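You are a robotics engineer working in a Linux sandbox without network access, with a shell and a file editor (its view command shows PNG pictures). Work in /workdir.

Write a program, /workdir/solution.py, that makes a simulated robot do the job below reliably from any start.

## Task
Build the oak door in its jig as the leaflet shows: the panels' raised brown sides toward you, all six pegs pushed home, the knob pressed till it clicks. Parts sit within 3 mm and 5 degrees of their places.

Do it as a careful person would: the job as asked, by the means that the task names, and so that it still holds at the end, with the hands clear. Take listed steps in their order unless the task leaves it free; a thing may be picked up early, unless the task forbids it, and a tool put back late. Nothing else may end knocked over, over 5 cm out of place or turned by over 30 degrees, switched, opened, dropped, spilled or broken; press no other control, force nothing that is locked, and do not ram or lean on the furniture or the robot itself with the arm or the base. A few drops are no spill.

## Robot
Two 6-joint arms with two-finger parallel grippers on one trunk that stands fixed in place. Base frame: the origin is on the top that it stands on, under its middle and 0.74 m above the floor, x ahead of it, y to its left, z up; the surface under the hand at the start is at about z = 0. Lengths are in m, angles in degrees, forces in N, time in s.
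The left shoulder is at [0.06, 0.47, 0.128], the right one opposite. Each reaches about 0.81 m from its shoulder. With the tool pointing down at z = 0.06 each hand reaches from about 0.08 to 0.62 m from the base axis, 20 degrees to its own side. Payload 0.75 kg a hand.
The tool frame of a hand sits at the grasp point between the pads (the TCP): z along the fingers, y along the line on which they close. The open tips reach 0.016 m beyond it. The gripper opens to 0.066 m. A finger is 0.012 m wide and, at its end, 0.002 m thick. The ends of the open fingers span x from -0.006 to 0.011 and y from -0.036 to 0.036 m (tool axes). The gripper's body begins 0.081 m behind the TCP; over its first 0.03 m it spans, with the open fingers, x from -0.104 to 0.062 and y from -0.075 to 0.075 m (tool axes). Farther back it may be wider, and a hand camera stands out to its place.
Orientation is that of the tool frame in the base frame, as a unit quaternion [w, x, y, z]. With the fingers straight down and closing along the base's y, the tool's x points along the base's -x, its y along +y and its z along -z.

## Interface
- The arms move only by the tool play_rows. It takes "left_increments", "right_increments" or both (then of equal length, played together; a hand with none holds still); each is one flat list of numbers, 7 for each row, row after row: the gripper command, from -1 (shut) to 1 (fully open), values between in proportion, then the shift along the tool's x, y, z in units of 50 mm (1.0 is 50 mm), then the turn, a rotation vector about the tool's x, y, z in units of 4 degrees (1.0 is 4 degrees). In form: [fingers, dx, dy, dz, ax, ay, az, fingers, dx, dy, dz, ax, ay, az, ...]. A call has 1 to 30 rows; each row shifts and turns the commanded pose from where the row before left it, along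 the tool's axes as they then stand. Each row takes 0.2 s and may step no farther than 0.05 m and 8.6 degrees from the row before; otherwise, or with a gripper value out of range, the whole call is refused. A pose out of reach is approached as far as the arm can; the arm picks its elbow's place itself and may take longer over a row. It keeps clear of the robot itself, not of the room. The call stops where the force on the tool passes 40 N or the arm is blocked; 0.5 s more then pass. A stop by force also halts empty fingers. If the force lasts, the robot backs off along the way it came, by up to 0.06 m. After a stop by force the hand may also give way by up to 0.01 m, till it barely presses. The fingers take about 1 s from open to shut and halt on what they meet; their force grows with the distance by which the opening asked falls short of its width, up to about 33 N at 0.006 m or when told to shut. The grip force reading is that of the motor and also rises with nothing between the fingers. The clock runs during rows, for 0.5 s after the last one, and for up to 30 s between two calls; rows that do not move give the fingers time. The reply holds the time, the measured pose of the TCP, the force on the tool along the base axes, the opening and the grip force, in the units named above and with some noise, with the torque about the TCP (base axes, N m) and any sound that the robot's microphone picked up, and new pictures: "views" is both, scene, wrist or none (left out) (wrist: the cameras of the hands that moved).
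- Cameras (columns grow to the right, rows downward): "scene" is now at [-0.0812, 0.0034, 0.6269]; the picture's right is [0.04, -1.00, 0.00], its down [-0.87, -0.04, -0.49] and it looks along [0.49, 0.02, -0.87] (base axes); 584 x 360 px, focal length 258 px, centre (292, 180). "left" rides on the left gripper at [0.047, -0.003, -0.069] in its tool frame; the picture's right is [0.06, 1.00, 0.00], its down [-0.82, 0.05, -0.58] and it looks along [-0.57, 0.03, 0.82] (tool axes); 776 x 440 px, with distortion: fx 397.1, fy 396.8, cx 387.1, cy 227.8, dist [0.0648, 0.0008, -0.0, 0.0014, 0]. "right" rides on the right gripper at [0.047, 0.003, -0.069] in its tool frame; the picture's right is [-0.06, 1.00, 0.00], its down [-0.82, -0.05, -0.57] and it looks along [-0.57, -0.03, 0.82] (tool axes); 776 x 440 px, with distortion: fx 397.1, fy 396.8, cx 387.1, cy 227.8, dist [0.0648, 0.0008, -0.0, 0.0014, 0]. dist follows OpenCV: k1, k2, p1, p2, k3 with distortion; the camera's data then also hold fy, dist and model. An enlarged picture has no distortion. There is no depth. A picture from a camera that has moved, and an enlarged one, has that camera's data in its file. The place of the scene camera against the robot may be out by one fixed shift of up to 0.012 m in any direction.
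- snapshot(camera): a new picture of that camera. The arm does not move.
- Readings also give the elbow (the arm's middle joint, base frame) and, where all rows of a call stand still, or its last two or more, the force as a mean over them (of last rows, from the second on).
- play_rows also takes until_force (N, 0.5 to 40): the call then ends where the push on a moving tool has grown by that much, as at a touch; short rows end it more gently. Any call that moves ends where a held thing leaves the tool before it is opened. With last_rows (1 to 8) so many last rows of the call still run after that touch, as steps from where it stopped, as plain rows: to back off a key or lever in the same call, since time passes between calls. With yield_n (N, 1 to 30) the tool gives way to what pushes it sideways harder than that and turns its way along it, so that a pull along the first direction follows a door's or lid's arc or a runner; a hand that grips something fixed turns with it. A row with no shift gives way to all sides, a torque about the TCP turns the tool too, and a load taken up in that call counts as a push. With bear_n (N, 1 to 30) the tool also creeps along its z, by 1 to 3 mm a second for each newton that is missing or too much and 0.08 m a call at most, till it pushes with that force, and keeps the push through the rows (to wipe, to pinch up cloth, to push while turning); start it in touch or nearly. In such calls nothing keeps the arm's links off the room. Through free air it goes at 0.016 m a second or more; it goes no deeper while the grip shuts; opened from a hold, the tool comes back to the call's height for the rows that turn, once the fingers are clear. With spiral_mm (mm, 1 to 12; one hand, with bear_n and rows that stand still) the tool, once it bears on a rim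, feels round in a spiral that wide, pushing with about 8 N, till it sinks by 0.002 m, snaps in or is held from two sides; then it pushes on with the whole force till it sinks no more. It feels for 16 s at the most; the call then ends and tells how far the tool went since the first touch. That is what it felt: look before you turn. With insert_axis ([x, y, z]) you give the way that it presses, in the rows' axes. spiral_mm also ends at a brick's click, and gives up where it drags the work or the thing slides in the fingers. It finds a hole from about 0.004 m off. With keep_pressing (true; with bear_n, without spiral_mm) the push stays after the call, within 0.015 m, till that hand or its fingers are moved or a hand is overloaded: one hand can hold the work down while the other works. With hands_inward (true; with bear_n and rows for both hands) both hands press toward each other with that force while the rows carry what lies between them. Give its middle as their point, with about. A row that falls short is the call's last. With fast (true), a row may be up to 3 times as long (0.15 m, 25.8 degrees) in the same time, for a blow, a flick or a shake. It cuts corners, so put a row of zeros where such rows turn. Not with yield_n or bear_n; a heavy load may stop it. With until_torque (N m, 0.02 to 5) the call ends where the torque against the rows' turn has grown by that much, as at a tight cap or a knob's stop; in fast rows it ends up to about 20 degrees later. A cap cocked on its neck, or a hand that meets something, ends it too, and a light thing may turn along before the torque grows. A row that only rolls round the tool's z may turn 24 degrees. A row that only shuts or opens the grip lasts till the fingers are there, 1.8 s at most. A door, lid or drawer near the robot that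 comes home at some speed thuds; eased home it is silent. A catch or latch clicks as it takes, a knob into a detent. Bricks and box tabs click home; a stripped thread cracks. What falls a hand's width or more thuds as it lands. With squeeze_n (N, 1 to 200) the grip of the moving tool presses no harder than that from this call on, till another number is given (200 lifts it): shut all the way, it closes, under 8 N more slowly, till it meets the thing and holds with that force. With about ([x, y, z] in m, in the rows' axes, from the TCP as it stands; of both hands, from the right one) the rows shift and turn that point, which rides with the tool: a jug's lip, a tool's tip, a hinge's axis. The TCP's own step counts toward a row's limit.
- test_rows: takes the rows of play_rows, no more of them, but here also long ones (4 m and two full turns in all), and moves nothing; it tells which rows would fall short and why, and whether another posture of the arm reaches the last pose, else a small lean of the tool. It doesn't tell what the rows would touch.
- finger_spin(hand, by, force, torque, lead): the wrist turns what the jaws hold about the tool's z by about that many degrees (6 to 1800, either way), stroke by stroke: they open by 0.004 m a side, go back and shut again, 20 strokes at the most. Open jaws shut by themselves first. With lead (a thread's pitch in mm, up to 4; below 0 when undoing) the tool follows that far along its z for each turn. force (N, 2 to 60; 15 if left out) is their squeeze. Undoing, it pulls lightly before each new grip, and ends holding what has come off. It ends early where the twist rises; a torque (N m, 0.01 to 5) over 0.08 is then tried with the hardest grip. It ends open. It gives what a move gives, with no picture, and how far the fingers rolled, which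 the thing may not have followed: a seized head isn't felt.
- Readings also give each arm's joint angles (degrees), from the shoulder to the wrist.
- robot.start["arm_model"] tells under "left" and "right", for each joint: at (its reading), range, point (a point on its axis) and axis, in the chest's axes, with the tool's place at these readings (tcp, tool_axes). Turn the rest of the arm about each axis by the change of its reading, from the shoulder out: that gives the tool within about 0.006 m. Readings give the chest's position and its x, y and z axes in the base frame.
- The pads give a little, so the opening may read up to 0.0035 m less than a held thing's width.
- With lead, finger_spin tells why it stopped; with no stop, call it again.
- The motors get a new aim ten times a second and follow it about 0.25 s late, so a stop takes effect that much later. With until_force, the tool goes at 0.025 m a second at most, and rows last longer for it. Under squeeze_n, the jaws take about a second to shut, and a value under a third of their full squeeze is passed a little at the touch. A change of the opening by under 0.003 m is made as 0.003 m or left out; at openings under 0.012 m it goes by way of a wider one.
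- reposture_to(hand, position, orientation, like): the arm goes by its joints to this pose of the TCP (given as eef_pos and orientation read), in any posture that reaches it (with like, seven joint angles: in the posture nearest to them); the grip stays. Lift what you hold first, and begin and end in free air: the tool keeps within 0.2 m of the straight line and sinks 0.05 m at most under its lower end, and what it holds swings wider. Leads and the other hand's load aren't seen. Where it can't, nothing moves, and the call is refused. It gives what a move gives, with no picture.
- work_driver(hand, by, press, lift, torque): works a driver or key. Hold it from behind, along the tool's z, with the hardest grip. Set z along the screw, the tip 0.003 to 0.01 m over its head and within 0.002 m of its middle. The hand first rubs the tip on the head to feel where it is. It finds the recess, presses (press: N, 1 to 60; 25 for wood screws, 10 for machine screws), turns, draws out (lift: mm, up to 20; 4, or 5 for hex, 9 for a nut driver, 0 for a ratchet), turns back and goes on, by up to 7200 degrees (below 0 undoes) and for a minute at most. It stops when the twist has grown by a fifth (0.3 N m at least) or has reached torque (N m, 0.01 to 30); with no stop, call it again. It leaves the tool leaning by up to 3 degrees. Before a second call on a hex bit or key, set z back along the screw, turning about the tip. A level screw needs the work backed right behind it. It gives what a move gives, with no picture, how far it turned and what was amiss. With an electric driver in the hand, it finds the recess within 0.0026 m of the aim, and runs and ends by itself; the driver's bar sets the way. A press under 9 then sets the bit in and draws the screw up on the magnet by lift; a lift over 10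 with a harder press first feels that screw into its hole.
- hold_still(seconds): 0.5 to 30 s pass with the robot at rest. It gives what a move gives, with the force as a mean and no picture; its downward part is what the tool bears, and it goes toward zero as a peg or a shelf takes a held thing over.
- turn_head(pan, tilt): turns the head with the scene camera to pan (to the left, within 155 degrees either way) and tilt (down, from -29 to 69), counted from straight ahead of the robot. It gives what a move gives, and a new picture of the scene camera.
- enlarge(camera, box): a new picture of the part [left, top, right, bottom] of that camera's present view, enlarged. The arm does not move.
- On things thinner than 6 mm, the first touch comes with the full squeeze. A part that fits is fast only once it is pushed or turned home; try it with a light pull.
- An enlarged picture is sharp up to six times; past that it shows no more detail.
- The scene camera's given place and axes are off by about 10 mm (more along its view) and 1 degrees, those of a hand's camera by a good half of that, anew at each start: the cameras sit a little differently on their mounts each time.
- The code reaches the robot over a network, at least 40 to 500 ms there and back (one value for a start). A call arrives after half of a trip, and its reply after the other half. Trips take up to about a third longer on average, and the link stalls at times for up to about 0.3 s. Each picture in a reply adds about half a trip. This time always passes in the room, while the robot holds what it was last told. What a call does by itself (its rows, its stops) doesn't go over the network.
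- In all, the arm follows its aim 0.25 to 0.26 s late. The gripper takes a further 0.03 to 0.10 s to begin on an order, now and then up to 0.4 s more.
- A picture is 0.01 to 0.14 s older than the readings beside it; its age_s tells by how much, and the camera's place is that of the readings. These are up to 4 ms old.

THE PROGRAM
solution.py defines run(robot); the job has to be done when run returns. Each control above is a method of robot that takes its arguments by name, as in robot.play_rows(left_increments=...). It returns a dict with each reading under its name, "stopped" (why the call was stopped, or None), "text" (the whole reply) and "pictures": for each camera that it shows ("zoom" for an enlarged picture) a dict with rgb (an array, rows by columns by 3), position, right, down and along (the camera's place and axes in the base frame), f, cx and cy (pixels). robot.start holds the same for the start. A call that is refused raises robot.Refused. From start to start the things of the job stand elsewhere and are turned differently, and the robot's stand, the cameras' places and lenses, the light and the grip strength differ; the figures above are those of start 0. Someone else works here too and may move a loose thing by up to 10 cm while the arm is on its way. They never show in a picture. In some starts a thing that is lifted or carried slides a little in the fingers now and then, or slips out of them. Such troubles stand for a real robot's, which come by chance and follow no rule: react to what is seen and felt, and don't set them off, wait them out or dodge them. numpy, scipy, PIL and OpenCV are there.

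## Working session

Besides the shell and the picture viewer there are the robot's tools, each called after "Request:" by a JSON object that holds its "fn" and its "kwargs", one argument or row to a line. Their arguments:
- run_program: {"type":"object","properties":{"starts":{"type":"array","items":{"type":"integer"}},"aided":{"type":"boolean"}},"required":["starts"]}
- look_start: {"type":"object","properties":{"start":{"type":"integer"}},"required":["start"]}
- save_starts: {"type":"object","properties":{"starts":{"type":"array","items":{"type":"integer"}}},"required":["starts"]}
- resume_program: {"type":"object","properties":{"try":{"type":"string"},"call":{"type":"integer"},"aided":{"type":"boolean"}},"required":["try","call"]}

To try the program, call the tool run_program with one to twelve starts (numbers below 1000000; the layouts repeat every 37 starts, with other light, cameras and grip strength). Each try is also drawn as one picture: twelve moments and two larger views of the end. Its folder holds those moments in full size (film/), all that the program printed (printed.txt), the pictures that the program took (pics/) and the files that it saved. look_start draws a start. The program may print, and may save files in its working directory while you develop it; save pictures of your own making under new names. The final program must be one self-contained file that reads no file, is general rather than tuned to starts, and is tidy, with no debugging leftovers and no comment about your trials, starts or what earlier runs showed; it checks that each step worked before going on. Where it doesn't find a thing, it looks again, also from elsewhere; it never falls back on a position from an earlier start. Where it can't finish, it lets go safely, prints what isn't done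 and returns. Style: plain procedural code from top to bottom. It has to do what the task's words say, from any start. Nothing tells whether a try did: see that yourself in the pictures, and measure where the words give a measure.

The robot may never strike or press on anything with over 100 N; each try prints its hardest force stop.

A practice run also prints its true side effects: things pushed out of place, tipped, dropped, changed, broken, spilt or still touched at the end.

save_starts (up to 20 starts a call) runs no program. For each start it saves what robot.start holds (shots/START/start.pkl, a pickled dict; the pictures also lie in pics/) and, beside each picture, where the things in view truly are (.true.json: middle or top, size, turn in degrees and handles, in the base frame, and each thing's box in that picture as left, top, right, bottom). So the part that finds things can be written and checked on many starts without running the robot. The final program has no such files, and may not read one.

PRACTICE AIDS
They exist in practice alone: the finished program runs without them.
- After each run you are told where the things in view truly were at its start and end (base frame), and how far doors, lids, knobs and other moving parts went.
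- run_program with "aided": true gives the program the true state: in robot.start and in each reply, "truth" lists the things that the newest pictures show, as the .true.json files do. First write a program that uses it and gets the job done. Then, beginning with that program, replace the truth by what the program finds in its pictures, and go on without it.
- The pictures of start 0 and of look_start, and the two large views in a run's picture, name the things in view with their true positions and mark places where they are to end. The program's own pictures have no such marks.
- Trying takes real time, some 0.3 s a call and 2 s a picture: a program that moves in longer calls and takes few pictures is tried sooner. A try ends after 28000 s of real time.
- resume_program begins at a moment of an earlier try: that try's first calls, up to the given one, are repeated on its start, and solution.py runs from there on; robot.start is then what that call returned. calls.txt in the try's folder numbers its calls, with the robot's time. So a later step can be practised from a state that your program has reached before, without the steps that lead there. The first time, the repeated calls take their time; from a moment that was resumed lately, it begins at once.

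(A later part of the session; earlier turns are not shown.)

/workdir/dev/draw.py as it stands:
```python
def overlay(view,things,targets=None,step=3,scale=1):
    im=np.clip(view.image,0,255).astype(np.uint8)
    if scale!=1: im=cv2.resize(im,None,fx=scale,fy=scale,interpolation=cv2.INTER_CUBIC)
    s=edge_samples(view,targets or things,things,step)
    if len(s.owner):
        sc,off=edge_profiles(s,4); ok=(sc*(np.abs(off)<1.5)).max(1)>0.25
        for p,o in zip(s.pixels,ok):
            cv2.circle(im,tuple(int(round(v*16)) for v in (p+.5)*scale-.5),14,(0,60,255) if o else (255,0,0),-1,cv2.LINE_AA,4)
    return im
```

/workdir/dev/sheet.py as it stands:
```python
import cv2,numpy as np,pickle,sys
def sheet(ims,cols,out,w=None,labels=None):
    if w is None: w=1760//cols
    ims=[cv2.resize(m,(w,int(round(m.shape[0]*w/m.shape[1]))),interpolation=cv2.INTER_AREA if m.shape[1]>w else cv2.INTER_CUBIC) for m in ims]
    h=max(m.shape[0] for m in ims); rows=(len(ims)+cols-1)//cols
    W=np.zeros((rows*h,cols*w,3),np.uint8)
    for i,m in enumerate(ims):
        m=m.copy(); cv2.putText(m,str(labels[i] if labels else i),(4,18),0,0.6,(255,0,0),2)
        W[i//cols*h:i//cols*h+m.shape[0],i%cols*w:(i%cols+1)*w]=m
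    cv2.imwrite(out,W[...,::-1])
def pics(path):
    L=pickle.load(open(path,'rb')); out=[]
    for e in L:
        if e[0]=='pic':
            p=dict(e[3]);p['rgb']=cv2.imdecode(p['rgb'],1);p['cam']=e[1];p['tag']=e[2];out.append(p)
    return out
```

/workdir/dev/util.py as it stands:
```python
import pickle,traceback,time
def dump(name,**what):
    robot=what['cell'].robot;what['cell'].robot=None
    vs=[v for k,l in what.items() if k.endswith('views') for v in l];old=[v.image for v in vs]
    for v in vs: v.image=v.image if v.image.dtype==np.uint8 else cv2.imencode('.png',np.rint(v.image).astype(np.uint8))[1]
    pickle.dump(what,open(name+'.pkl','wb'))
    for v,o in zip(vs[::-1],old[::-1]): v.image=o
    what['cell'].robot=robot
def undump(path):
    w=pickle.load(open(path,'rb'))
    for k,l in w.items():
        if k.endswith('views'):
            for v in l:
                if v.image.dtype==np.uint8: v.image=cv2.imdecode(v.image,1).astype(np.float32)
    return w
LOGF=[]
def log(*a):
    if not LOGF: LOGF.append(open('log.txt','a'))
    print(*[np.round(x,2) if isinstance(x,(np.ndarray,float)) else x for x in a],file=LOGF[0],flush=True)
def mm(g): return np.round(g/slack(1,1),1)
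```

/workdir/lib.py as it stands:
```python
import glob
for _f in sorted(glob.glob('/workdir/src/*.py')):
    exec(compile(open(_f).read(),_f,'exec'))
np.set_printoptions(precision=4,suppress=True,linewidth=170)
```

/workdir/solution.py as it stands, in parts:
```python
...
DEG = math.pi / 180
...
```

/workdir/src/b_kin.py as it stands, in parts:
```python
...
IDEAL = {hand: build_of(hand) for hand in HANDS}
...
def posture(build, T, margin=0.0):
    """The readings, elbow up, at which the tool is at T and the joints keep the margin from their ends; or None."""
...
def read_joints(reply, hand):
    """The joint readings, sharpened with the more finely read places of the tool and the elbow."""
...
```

Request:
{"fn": "run_program", "kwargs": {
  "starts": [4,17,22,28],
  "aided": true
}}

```text
start 4: the program ran to its end; ended at 205 s after 98 calls; force stops 0; side effects: none; picture: runs/011_start4/film.png
truly, at the start (base frame, m): plain door stile middle [0.45, 0.12, 0.031], turned -90.0 degrees; knob stile middle [0.51, 0.12, 0.031], turned -90.0 degrees; end rail middle [0.234, -0.559, 0.01], turned -134.0 degrees; double-grooved rail middle [0.338, -0.394, 0.095], turned -90.0 degrees; end rail middle [0.477, -0.164, 0.01], turned -33.0 degrees; raised door panel middle [0.359, -0.4, 0.08], turned -90.0 degrees; raised door panel middle [0.433, -0.4, 0.08], turned -90.0 degrees; walnut peg middle [0.277, 0.198, 0.03], turned -90.0 degrees; walnut peg middle [0.277, 0.243, 0.03], turned -90.0 degrees; walnut peg middle [0.277, 0.288, 0.03], turned -90.0 degrees; walnut peg middle [0.277, 0.333, 0.03], turned -90.0 degrees; walnut peg middle [0.367, 0.198, 0.03], turned -90.0 degrees; walnut peg middle [0.367, 0.243, 0.03], turned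 -90.0 degrees; door knob middle [0.356, 0.333, 0.029], turned -90.0 degrees; door leaflet middle [0.677, -0.134, 0.133], turned -91.0 degrees
truly, at the end (base frame, m): plain door stile middle [0.45, 0.12, 0.031], turned -90.0 degrees; knob stile middle [0.51, 0.12, 0.031], turned -90.0 degrees; end rail middle [0.234, -0.559, 0.01], turned -134.0 degrees; double-grooved rail middle [0.338, -0.394, 0.095], turned -90.0 degrees; end rail middle [0.477, -0.164, 0.01], turned -33.0 degrees; raised door panel middle [0.359, -0.4, 0.08], turned -90.0 degrees; raised door panel middle [0.433, -0.4, 0.08], turned -90.0 degrees; walnut peg middle [0.277, 0.198, 0.03], turned -90.0 degrees; walnut peg middle [0.277, 0.243, 0.03], turned -90.0 degrees; walnut peg middle [0.277, 0.288, 0.03], turned -90.0 degrees; walnut peg middle [0.277, 0.333, 0.03], turned -90.0 degrees; walnut peg middle [0.367, 0.198, 0.03], turned -90.0 degrees; walnut peg middle [0.367, 0.243, 0.03], turned -90.0 degrees; door knob middle [0.356, 0.333, 0.029], turned -90.0 degrees; door leaflet middle [0.677, -0.134, 0.133], turned -91.0 degrees

start 17: the program ran to its end; ended at 217 s after 91 calls; force stops 0; side effects: none; picture: runs/011_start17/film.png
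truly, at the start (base frame, m): plain door stile middle [0.4, 0.17, 0.031], turned -90.0 degrees; knob stile middle [0.46, 0.17, 0.031], turned -90.0 degrees; end rail middle [0.357, -0.03, 0.044], turned -145.0 degrees; double-grooved rail middle [0.091, -0.275, 0.01], turned 151.0 degrees; end rail middle [0.324, 0.003, 0.042], turned -42.0 degrees; raised door panel middle [0.308, -0.35, 0.08], turned -90.0 degrees; raised door panel middle [0.383, -0.35, 0.08], turned -90.0 degrees; walnut peg middle [0.227, 0.248, 0.03], turned -90.0 degrees; walnut peg middle [0.227, 0.293, 0.03], turned -90.0 degrees; walnut peg middle [0.227, 0.338, 0.03], turned -90.0 degrees; walnut peg middle [0.227, 0.383, 0.03], turned -90.0 degrees; walnut peg middle [0.317, 0.248, 0.03], turned -90.0 degrees; walnut peg middle [0.317, 0.293, 0.03], turned -90.0 degrees; door knob middle [0.306, 0.383, 0.029], turned -90.0 degrees; door leaflet middle [0.62, -0.05, 0.133], turned -93.0 degrees
truly, at the end (base frame, m): plain door stile middle [0.4, 0.17, 0.031], turned -90.0 degrees; knob stile middle [0.46, 0.17, 0.031], turned -90.0 degrees; end rail middle [0.357, -0.03, 0.044], turned -145.0 degrees; double-grooved rail middle [0.091, -0.275, 0.01], turned 151.0 degrees; end rail middle [0.324, 0.003, 0.042], turned -42.0 degrees; raised door panel middle [0.308, -0.35, 0.08], turned -90.0 degrees; raised door panel middle [0.383, -0.35, 0.08], turned -90.0 degrees; walnut peg middle [0.227, 0.248, 0.03], turned -90.0 degrees; walnut peg middle [0.227, 0.293, 0.03], turned -90.0 degrees; walnut peg middle [0.227, 0.338, 0.03], turned -90.0 degrees; walnut peg middle [0.227, 0.383, 0.03], turned -90.0 degrees; walnut peg middle [0.317, 0.248, 0.03], turned -90.0 degrees; walnut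 peg middle [0.317, 0.293, 0.03], turned -90.0 degrees; door knob middle [0.306, 0.383, 0.029], turned -90.0 degrees; door leaflet middle [0.62, -0.05, 0.133], turned -93.0 degrees

start 22: the program ran to its end; ended at 214 s after 96 calls; force stops 0; side effects: none; picture: runs/011_start22/film.png
truly, at the start (base frame, m): plain door stile middle [0.4, 0.22, 0.031], turned -90.0 degrees; knob stile middle [0.46, 0.22, 0.031], turned -90.0 degrees; end rail middle [0.342, -0.194, 0.023], turned 91.0 degrees; double-grooved rail middle [0.183, 0.053, 0.01], turned -7.0 degrees; end rail middle [0.453, -0.16, 0.01], turned 13.0 degrees; raised door panel middle [0.308, -0.3, 0.08], turned -90.0 degrees; raised door panel middle [0.383, -0.3, 0.08], turned -90.0 degrees; walnut peg middle [0.227, 0.298, 0.03], turned -90.0 degrees; walnut peg middle [0.227, 0.342, 0.03], turned -90.0 degrees; walnut peg middle [0.227, 0.388, 0.03], turned -90.0 degrees; walnut peg middle [0.227, 0.433, 0.03], turned -90.0 degrees; walnut peg middle [0.317, 0.297, 0.03], turned -90.0 degrees; walnut peg middle [0.317, 0.343, 0.03], turned -90.0 degrees; door knob middle [0.306, 0.433, 0.029], turned -90.0 degrees; door leaflet middle [0.628, -0.02, 0.133], turned -90.0 degrees
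truly, at the end (base frame, m): plain door stile middle [0.4, 0.22, 0.031], turned -90.0 degrees; knob stile middle [0.46, 0.22, 0.031], turned -90.0 degrees; end rail middle [0.342, -0.194, 0.023], turned 91.0 degrees; double-grooved rail middle [0.183, 0.053, 0.01], turned -7.0 degrees; end rail middle [0.453, -0.16, 0.01], turned 13.0 degrees; raised door panel middle [0.308, -0.3, 0.08], turned -90.0 degrees; raised door panel middle [0.383, -0.3, 0.08], turned -90.0 degrees; walnut peg middle [0.227, 0.298, 0.03], turned -90.0 degrees; walnut peg middle [0.227, 0.342, 0.03], turned -90.0 degrees; walnut peg middle [0.227, 0.388, 0.03], turned -90.0 degrees; walnut peg middle [0.227, 0.433, 0.03], turned -90.0 degrees; walnut peg middle [0.317, 0.297, 0.03], turned -90.0 degrees; walnut peg middle [0.317, 0.343, 0.03], turned -90.0 degrees; door knob middle [0.306, 0.433, 0.029], turned -90.0 degrees; door leaflet middle [0.628, -0.02, 0.133], turned -90.0 degrees

start 28: the program ran to its end; ended at 238 s after 96 calls; force stops 0; side effects: none; picture: runs/011_start28/film.png
truly, at the start (base frame, m): plain door stile middle [0.22, 0.092, 0.023], turned 102.0 degrees; knob stile middle [0.51, 0.22, 0.031], turned -90.0 degrees; end rail middle [0.479, 0.049, 0.05], turned -84.0 degrees; double-grooved rail middle [0.52, -0.352, 0.01], turned 154.0 degrees; end rail middle [0.48, -0.091, 0.01], turned -19.0 degrees; raised door panel middle [0.358, -0.3, 0.08], turned -90.0 degrees; raised door panel middle [0.433, -0.3, 0.08], turned -90.0 degrees; walnut peg middle [0.277, 0.298, 0.03], turned -90.0 degrees; walnut peg middle [0.277, 0.343, 0.03], turned -90.0 degrees; walnut peg middle [0.277, 0.388, 0.03], turned -90.0 degrees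; walnut peg middle [0.277, 0.433, 0.03], turned -90.0 degrees; walnut peg middle [0.367, 0.298, 0.03], turned -90.0 degrees; walnut peg middle [0.367, 0.343, 0.03], turned -90.0 degrees; door knob middle [0.356, 0.433, 0.029], turned -90.0 degrees; door leaflet middle [0.674, -0.03, 0.133], turned -90.0 degrees
truly, at the end (base frame, m): plain door stile middle [0.22, 0.092, 0.023], turned 102.0 degrees; knob stile middle [0.51, 0.22, 0.031], turned -90.0 degrees; end rail middle [0.479, 0.049, 0.05], turned -84.0 degrees; double-grooved rail middle [0.52, -0.352, 0.01], turned 154.0 degrees; end rail middle [0.48, -0.091, 0.01], turned -19.0 degrees; raised door panel middle [0.358, -0.3, 0.08], turned -90.0 degrees; raised door panel middle [0.433, -0.3, 0.08], turned -90.0 degrees; walnut peg middle [0.277, 0.298, 0.03], turned -90.0 degrees; walnut peg middle [0.277, 0.343, 0.03], turned -90.0 degrees; walnut peg middle [0.277, 0.388, 0.03], turned -90.0 degrees; walnut peg middle [0.277, 0.433, 0.03], turned -90.0 degrees; walnut peg middle [0.367, 0.298, 0.03], turned -90.0 degrees; walnut peg middle [0.367, 0.343, 0.03], turned -90.0 degrees; door knob middle [0.356, 0.433, 0.029], turned -90.0 degrees; door leaflet middle [0.674, -0.03, 0.133], turned -90.0 degrees
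```

```bash
cd /workdir; cat runs/011_start4/log.txt runs/011_start17/log.txt | cut -c1-240; grep -h -E "kit|errors|spot" runs/011_start2?/log.txt
```

```text
kit True [338.32 -52.29  -0.  ] leaf [ 672.36 -111.09   -0.  ] 0.64
left 6 errors [-18.5  12.5   1.3   0.    0.1   1. ] [ 0.71 -0.12  0.05 -1.67  1.51  1.19] [-1.7 -6.2  6.9 -0.9 -0.4 -0.2]
[[-0.5, 0.1, -0.2, -0.0, -0.0, 0.0], [0.2, -0.6, 0.8, 0.2, 0.1, 0.0], [0.0, -0.4, 0.2, 0.1, 0.1, 0.1], [0.3, -0.4, -0.1, 0.0, -0.0, 0.0], [-0.2, -0.2, -0.2, -0.0, -0.0, 0.0], [0.0, 0.2, -0.0, -0.0, -0.0, -0.0]]
 home [1.21 0.43 0.47 0.4  0.25 0.19] [0.16 0.61 0.35 0.11 0.18 0.37] [-0.15 -1.09 -0.54 -0.15 -0.19 -0.03]
 home [1.29 0.3  0.67 0.57 0.41 0.19] [0.16 0.72 0.38 0.06 0.19 0.18] [-0.16 -1.06 -0.54 -0.03 -0.13 -0.24]
 home [1.25 0.66 0.54 0.48 0.42 0.7 ] [0.12 0.88 0.31 0.01 0.17 0.26] [-0.17 -1.01 -0.66 -0.18 -0.33 -0.21]
right 12 errors [-6.9 12.5  0.1 -0.2  0.   1.3] [ 0.93 -0.03 -0.15 -2.6  -0.95 -0.13] [-4.4 -0.4  7.5  0.2 -0.2 -0.3]
[[0.3, -1.6, -0.6, 0.2, 0.2, -0.1], [-0.3, -0.7, -0.6, 0.1, -0.0, 0.1], [-0.4, -0.0, -0.3, 0.1, -0.2, -0.0], [0.3, 0.6, -0.2, -0.1, 0.1, 0.0], [0.3, 0.1, 0.3, 0.0, 0.1, 0.0], [0.1, -0.3, 0.4, -0.0, 0.0, -0.0]]
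 home [1.2  1.38 0.93 0.72 0.57 0.56] [0.16 0.88 0.27 0.35 0.27 0.28] [-0.05 -0.68 -0.73 -0.24 -0.1  -0.13]
 home [0.73 0.48 0.26 0.17] [0.13 0.89 0.26 0.34 0.41 0.32] [-0.16 -0.68 -0.76 -0.23 -0.06 -0.23]
 home [0.95 0.67 1.11 0.96 0.71 0.47] [0.14 0.94 0.1  0.16 0.25 0.2 ] [-0.16 -0.66 -0.69 -0.23 -0.14 -0.14]
spot [ 0.23 -0.54  0.01] 3
spot [ 0.33 -0.38  0.09] 3
spot [ 0.47 -0.14  0.01] 3
kit True [303.1   -6.41   0.  ] leaf [629.4  -33.37   0.  ] 0.59
left 6 errors [-4.2 12.1 -0.8 -0.1  0.5 -0.8] [-0.55 -0.54 -0.25  3.   -2.65 -1.68] [-2.8 -0.3  0.8 -0.2  0.2 -0.7]
[[-0.7, 0.6, 0.1, 0.2, -0.1, -0.1], [-0.3, 1.1, 0.1, -0.2, -0.0, -0.1], [0.4, 0.1, 0.3, 0.1, 0.0, 0.0], [0.6, -0.4, -0.1, -0.0, -0.0, 0.0], [-0.2, 0.2, -0.1, -0.0, 0.0, 0.0], [-0.3, 0.1, 0.2, -0.1, -0.0, -0.0]]
 home [1.03 0.3  0.17] [-0.02  0.85  0.3   0.38  0.17  0.07] [-0.1  -0.62 -0.57  0.   -0.33 -0.13]
 home [1.43 1.69 1.37 1.16 0.35 0.79] [-0.02  0.65  0.37  0.33  0.04 -0.18] [-0.12 -0.68 -0.54  0.14 -0.34 -0.42]
 home [1.6  1.66 0.52 1.04 0.53 0.25] [ 0.06  0.47  0.26  0.27  0.2  -0.14] [-0.1  -0.73 -0.7   0.1  -0.14 -0.26]
right 12 errors [ 6.   9.7 -0.4  0.3  0.4 -0.8] [-0.53 -0.53 -0.12  3.71  1.83  1.44] [-0.5 -4.2 -0.3 -0.4  0.2  0.6]
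[[0.5, -0.6, -0.8, 0.1, 0.1, -0.0], [-0.1, 0.1, 0.4, -0.1, 0.0, -0.0], [-0.4, -0.1, 0.6, -0.1, -0.1, -0.0], [-0.3, 0.3, 0.2, -0.1, -0.0, -0.1], [0.0, 0.5, -0.2, -0.1, 0.0, -0.0], [0.0, -0.3, -0.4, 0.1, 0.0, -0.0]]
 home [2.05 1.86 1.13 1.32 1.05 1.07] [0.22 0.84 0.32 0.32 0.12 0.2 ] [-0.04 -0.39 -0.26 -0.18 -0.52  0.01]
 home [0.34 0.3  0.25 0.35 0.43 0.26] [0.22 0.9  0.38 0.31 0.29 0.25] [-0.05 -0.37 -0.3  -0.2  -0.45 -0.07]
 home [0.77 0.56 0.37 0.84 0.31 0.37] [0.22 0.74 0.47 0.3  0.31 0.2 ] [-0.04 -0.43 -0.07 -0.18 -0.58 -0.1 ]
spot [ 0.36 -0.02  0.04] 3
spot [ 0.09 -0.26  0.01] 3
kit True [297.36  32.45   0.  ] leaf [631.41  -8.97  -0.  ] 0.55
left 6 errors [ 3.2  5.2  0.3 -0.2 -0.2  0.7] [ 0.5   0.27 -0.21 -3.44  2.61  3.17] [  2.    5.2 -10.6  -0.2   0.1   0. ]
right 12 errors [-1.7 -0.6  0.1  0.   0.7  0. ] [ 0.   -0.58 -0.32  1.19 -0.27  1.43] [-0.1 -4.3 -5.1 -0.   0.   0.5]
spot [ 0.34 -0.19  0.02] 3
spot [0.18 0.05 0.01] 3
spot [ 0.45 -0.16  0.01] 3
kit True [343.24  25.94  -0.  ] leaf [672.31 -35.96   0.  ] 0.54
left 6 errors [-8.3 -2.7 -0.3  0.   0.2 -0.2] [-0.13 -0.14 -0.36  0.35 -0.36  0.89] [-1.8  1.   9.8  0.3  0.6  0.3]
right 12 errors [-12.4  -5.3  -0.4   0.1   0.7  -0.5] [-0.38 -0.55 -0.34  2.48 -0.76  2.25] [ 2.3 -0.7 -1.7 -0.3  0.5 -0.3]
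spot [0.47 0.04 0.05] 3
spot [ 0.51 -0.36  0.01] 3
spot [ 0.47 -0.1   0.01] 3
```

```bash
cd /workdir && ./py - <<'E'
from lib import *
import pickle
S,h=18,'right'
M=[e for e in pickle.load(open(f'runs/010_start{S}/log.pkl','rb')) if e[0].startswith('stair') and e[1]==h]
qc=np.array([posture(IDEAL[h],e[2],-1) for e in M])/DEG;q=np.array([read_joints(e[3],h) for e in M])/DEG
np.set_printoptions(precision=2,linewidth=250)
for j,s in ((0,slice(10,40)),(1,slice(48,96)),(2,slice(56,86)),(4,slice(104,134))):
    print(j,'cmd',qc[s,j]-qc[0,j]);print('  q ',q[s,j]-qc[0,j])
E
```

```text
0 cmd [-1.14 -1.25 -1.14 -1.03 -0.91 -0.8  -0.69 -0.57 -0.46 -0.35 -0.23 -0.12  0.    0.12  0.23  0.35  0.47  0.58  0.7   0.82  0.94  1.06  1.18  1.29  1.41  1.53  1.41  1.29  1.18  1.06]
  q  [-0.95 -1.21 -1.21 -1.21 -1.18 -1.13 -1.12 -0.85 -0.77 -0.65 -0.63 -0.47 -0.3  -0.25 -0.04  0.    0.23  0.35  0.41  0.53  0.59  0.79  0.91  1.    1.15  1.17  1.17  1.18  1.19  1.19]
1 cmd [ 0.03  0.17  0.3   0.44  0.58  0.71  0.85  0.99  1.13  1.27  1.41  1.54  1.41  1.27  1.13  0.99  0.85  0.71  0.58  0.44  0.3   0.17  0.03 -0.11 -0.24 -0.38 -0.52 -0.65 -0.79 -0.92 -1.06 -1.19 -1.33 -1.46 -1.59 -1.73 -1.59 -1.46 -1.33 -1.19 -1.06
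 -0.92 -0.79 -0.65 -0.52 -0.38 -0.24 -0.11]
  q  [0.65 0.66 0.66 0.64 0.74 0.98 1.04 1.07 1.28 1.4  1.59 1.66 1.67 1.67 1.67 1.67 1.69 1.68 1.67 1.67 1.68 1.66 1.66 1.62 1.63 1.58 1.57 1.53 1.38 1.24 1.16 0.95 0.77 0.65 0.56 0.35 0.32 0.28 0.27 0.25 0.25 0.22 0.19 0.18 0.19 0.23 0.21 0.21]
2 cmd [-1.59 -1.79 -1.98 -2.18 -1.98 -1.79 -1.59 -1.39 -1.2  -1.   -0.81 -0.62 -0.42 -0.23 -0.04  0.15  0.34  0.53  0.72  0.91  1.1   1.28  1.47  1.65  1.84  2.02  2.21  2.39  2.21  2.02]
  q  [-0.69 -0.95 -1.16 -1.41 -1.46 -1.48 -1.48 -1.47 -1.32 -1.15 -1.03 -0.76 -0.74 -0.39 -0.23 -0.19  0.17  0.25  0.4   0.72  0.76  1.03  1.16  1.43  1.52  1.74  1.87  2.14  2.18  2.2 ]
4 cmd [ 1.56  1.74  1.92  2.1   1.92  1.74  1.56  1.38  1.21  1.03  0.85  0.67  0.49  0.31  0.14 -0.04 -0.22 -0.4  -0.58 -0.75 -0.93 -1.11 -1.29 -1.47 -1.64 -1.82 -2.   -2.17 -2.   -1.82]
  q  [ 1.58  1.6   1.86  1.88  1.96  1.97  1.97  1.8   1.68  1.36  1.35  1.17  0.98  0.63  0.53  0.36  0.17  0.08 -0.21 -0.3  -0.52 -0.72 -0.95 -1.04 -1.3  -1.41 -1.46 -1.75 -1.83 -1.83]
```

```bash
cd /workdir
cat > dev/off.py <<'E'
from lib import *
import lib,glob,sys
exec(open('/workdir/dev/util.py').read());exec(open('/workdir/dev/draw.py').read())
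from sheet import sheet
def u8(v): return np.clip(v.image,0,255).astype(np.uint8)
E
./py - <<'E'
from off import *
a=undump('runs/011_start4/s.pkl');b=undump('runs/011_start17/s.pkl');c=undump('runs/011_start22/s.pkl');d=undump('runs/011_start28/s.pkl')
sheet([u8(v) for v in [a['head_views'][0],a['head_views'][5],a['rail_views'][3],a['rail_views'][4],b['head_views'][3],b['rail_views'][0],b['rail_views'][1],c['rail_views'][0],c['rail_views'][1],d['head_views'][0],d['rail_views'][0],d['rail_views'][1]]],3,'v/a.png')
E
```

```text
(no output)
```

View /workdir/v/a.png

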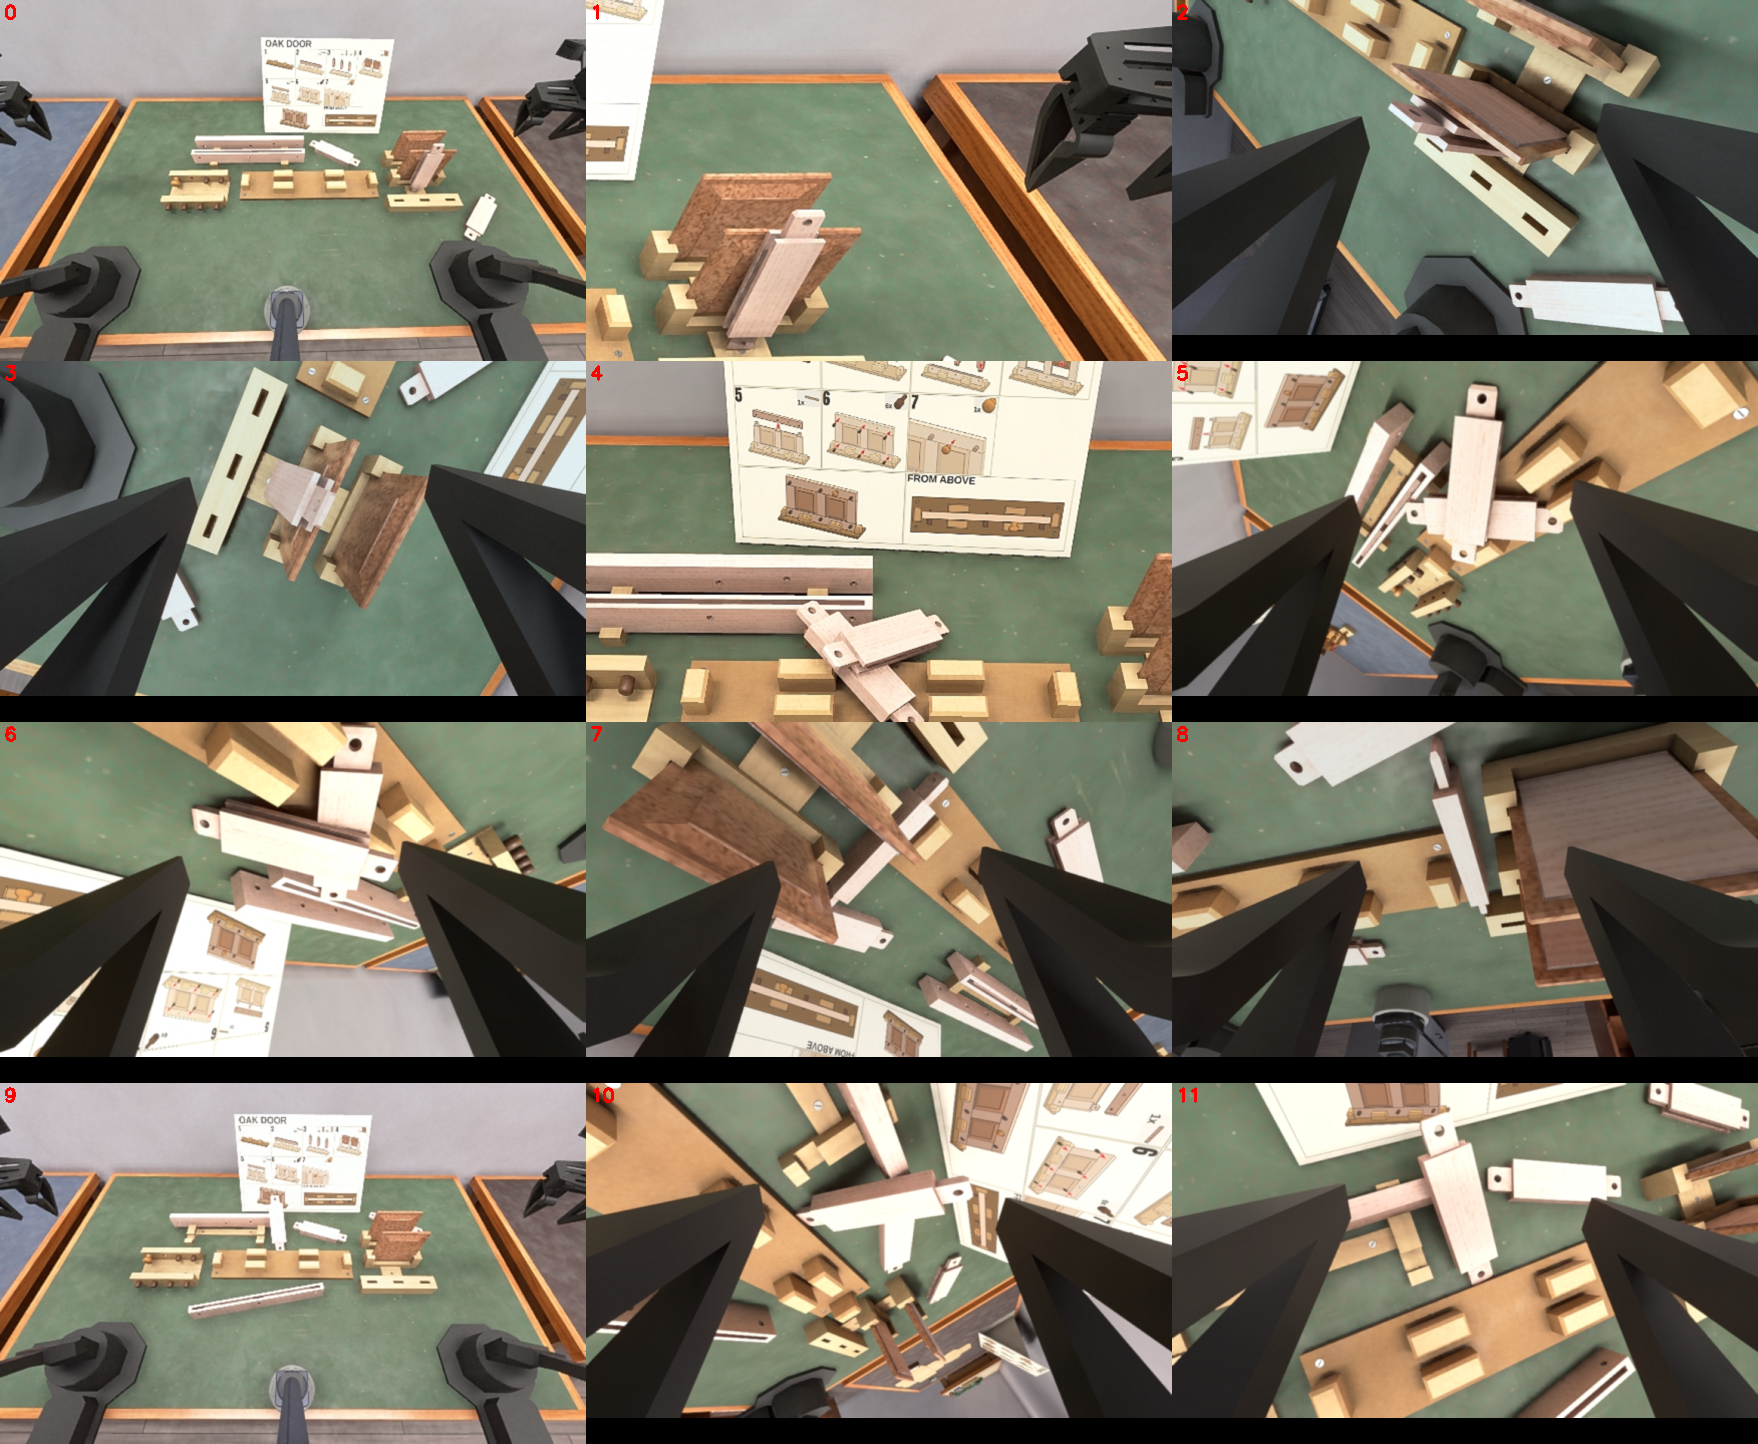

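```bash
cd /workdir && wc -l src/*.py dev/*.py && nproc && free -g
```

```text
   74 src/a_geom.py
  107 src/b_kin.py
   74 src/c_shapes.py
  102 src/d_kit.py
  246 src/e_fit.py
   86 src/f_body.py
   90 src/g_plan.py
  211 src/h_move.py
  189 src/i_see.py
  112 src/j_survey.py
   22 dev/arm1.py
   28 dev/arm2.py
   35 dev/collect1.py
   62 dev/collect2.py
   50 dev/collect3.py
   34 dev/collect4.py
    9 dev/draw.py
   14 dev/fing.py
   31 dev/fing2.py
   31 dev/geo1.py
   49 dev/geo2.py
    6 dev/geo3.py
   16 dev/geo4.py
   40 dev/loc2.py
   12 dev/mock0.py
   40 dev/mock1.py
    5 dev/off.py
   16 dev/sheet.py
   47 dev/simple.py
   20 dev/util.py
 1858 total
2
               total        used        free      shared  buff/cache   available
Mem:               3           0           3           0           0           3
Swap:              0           0           0
```

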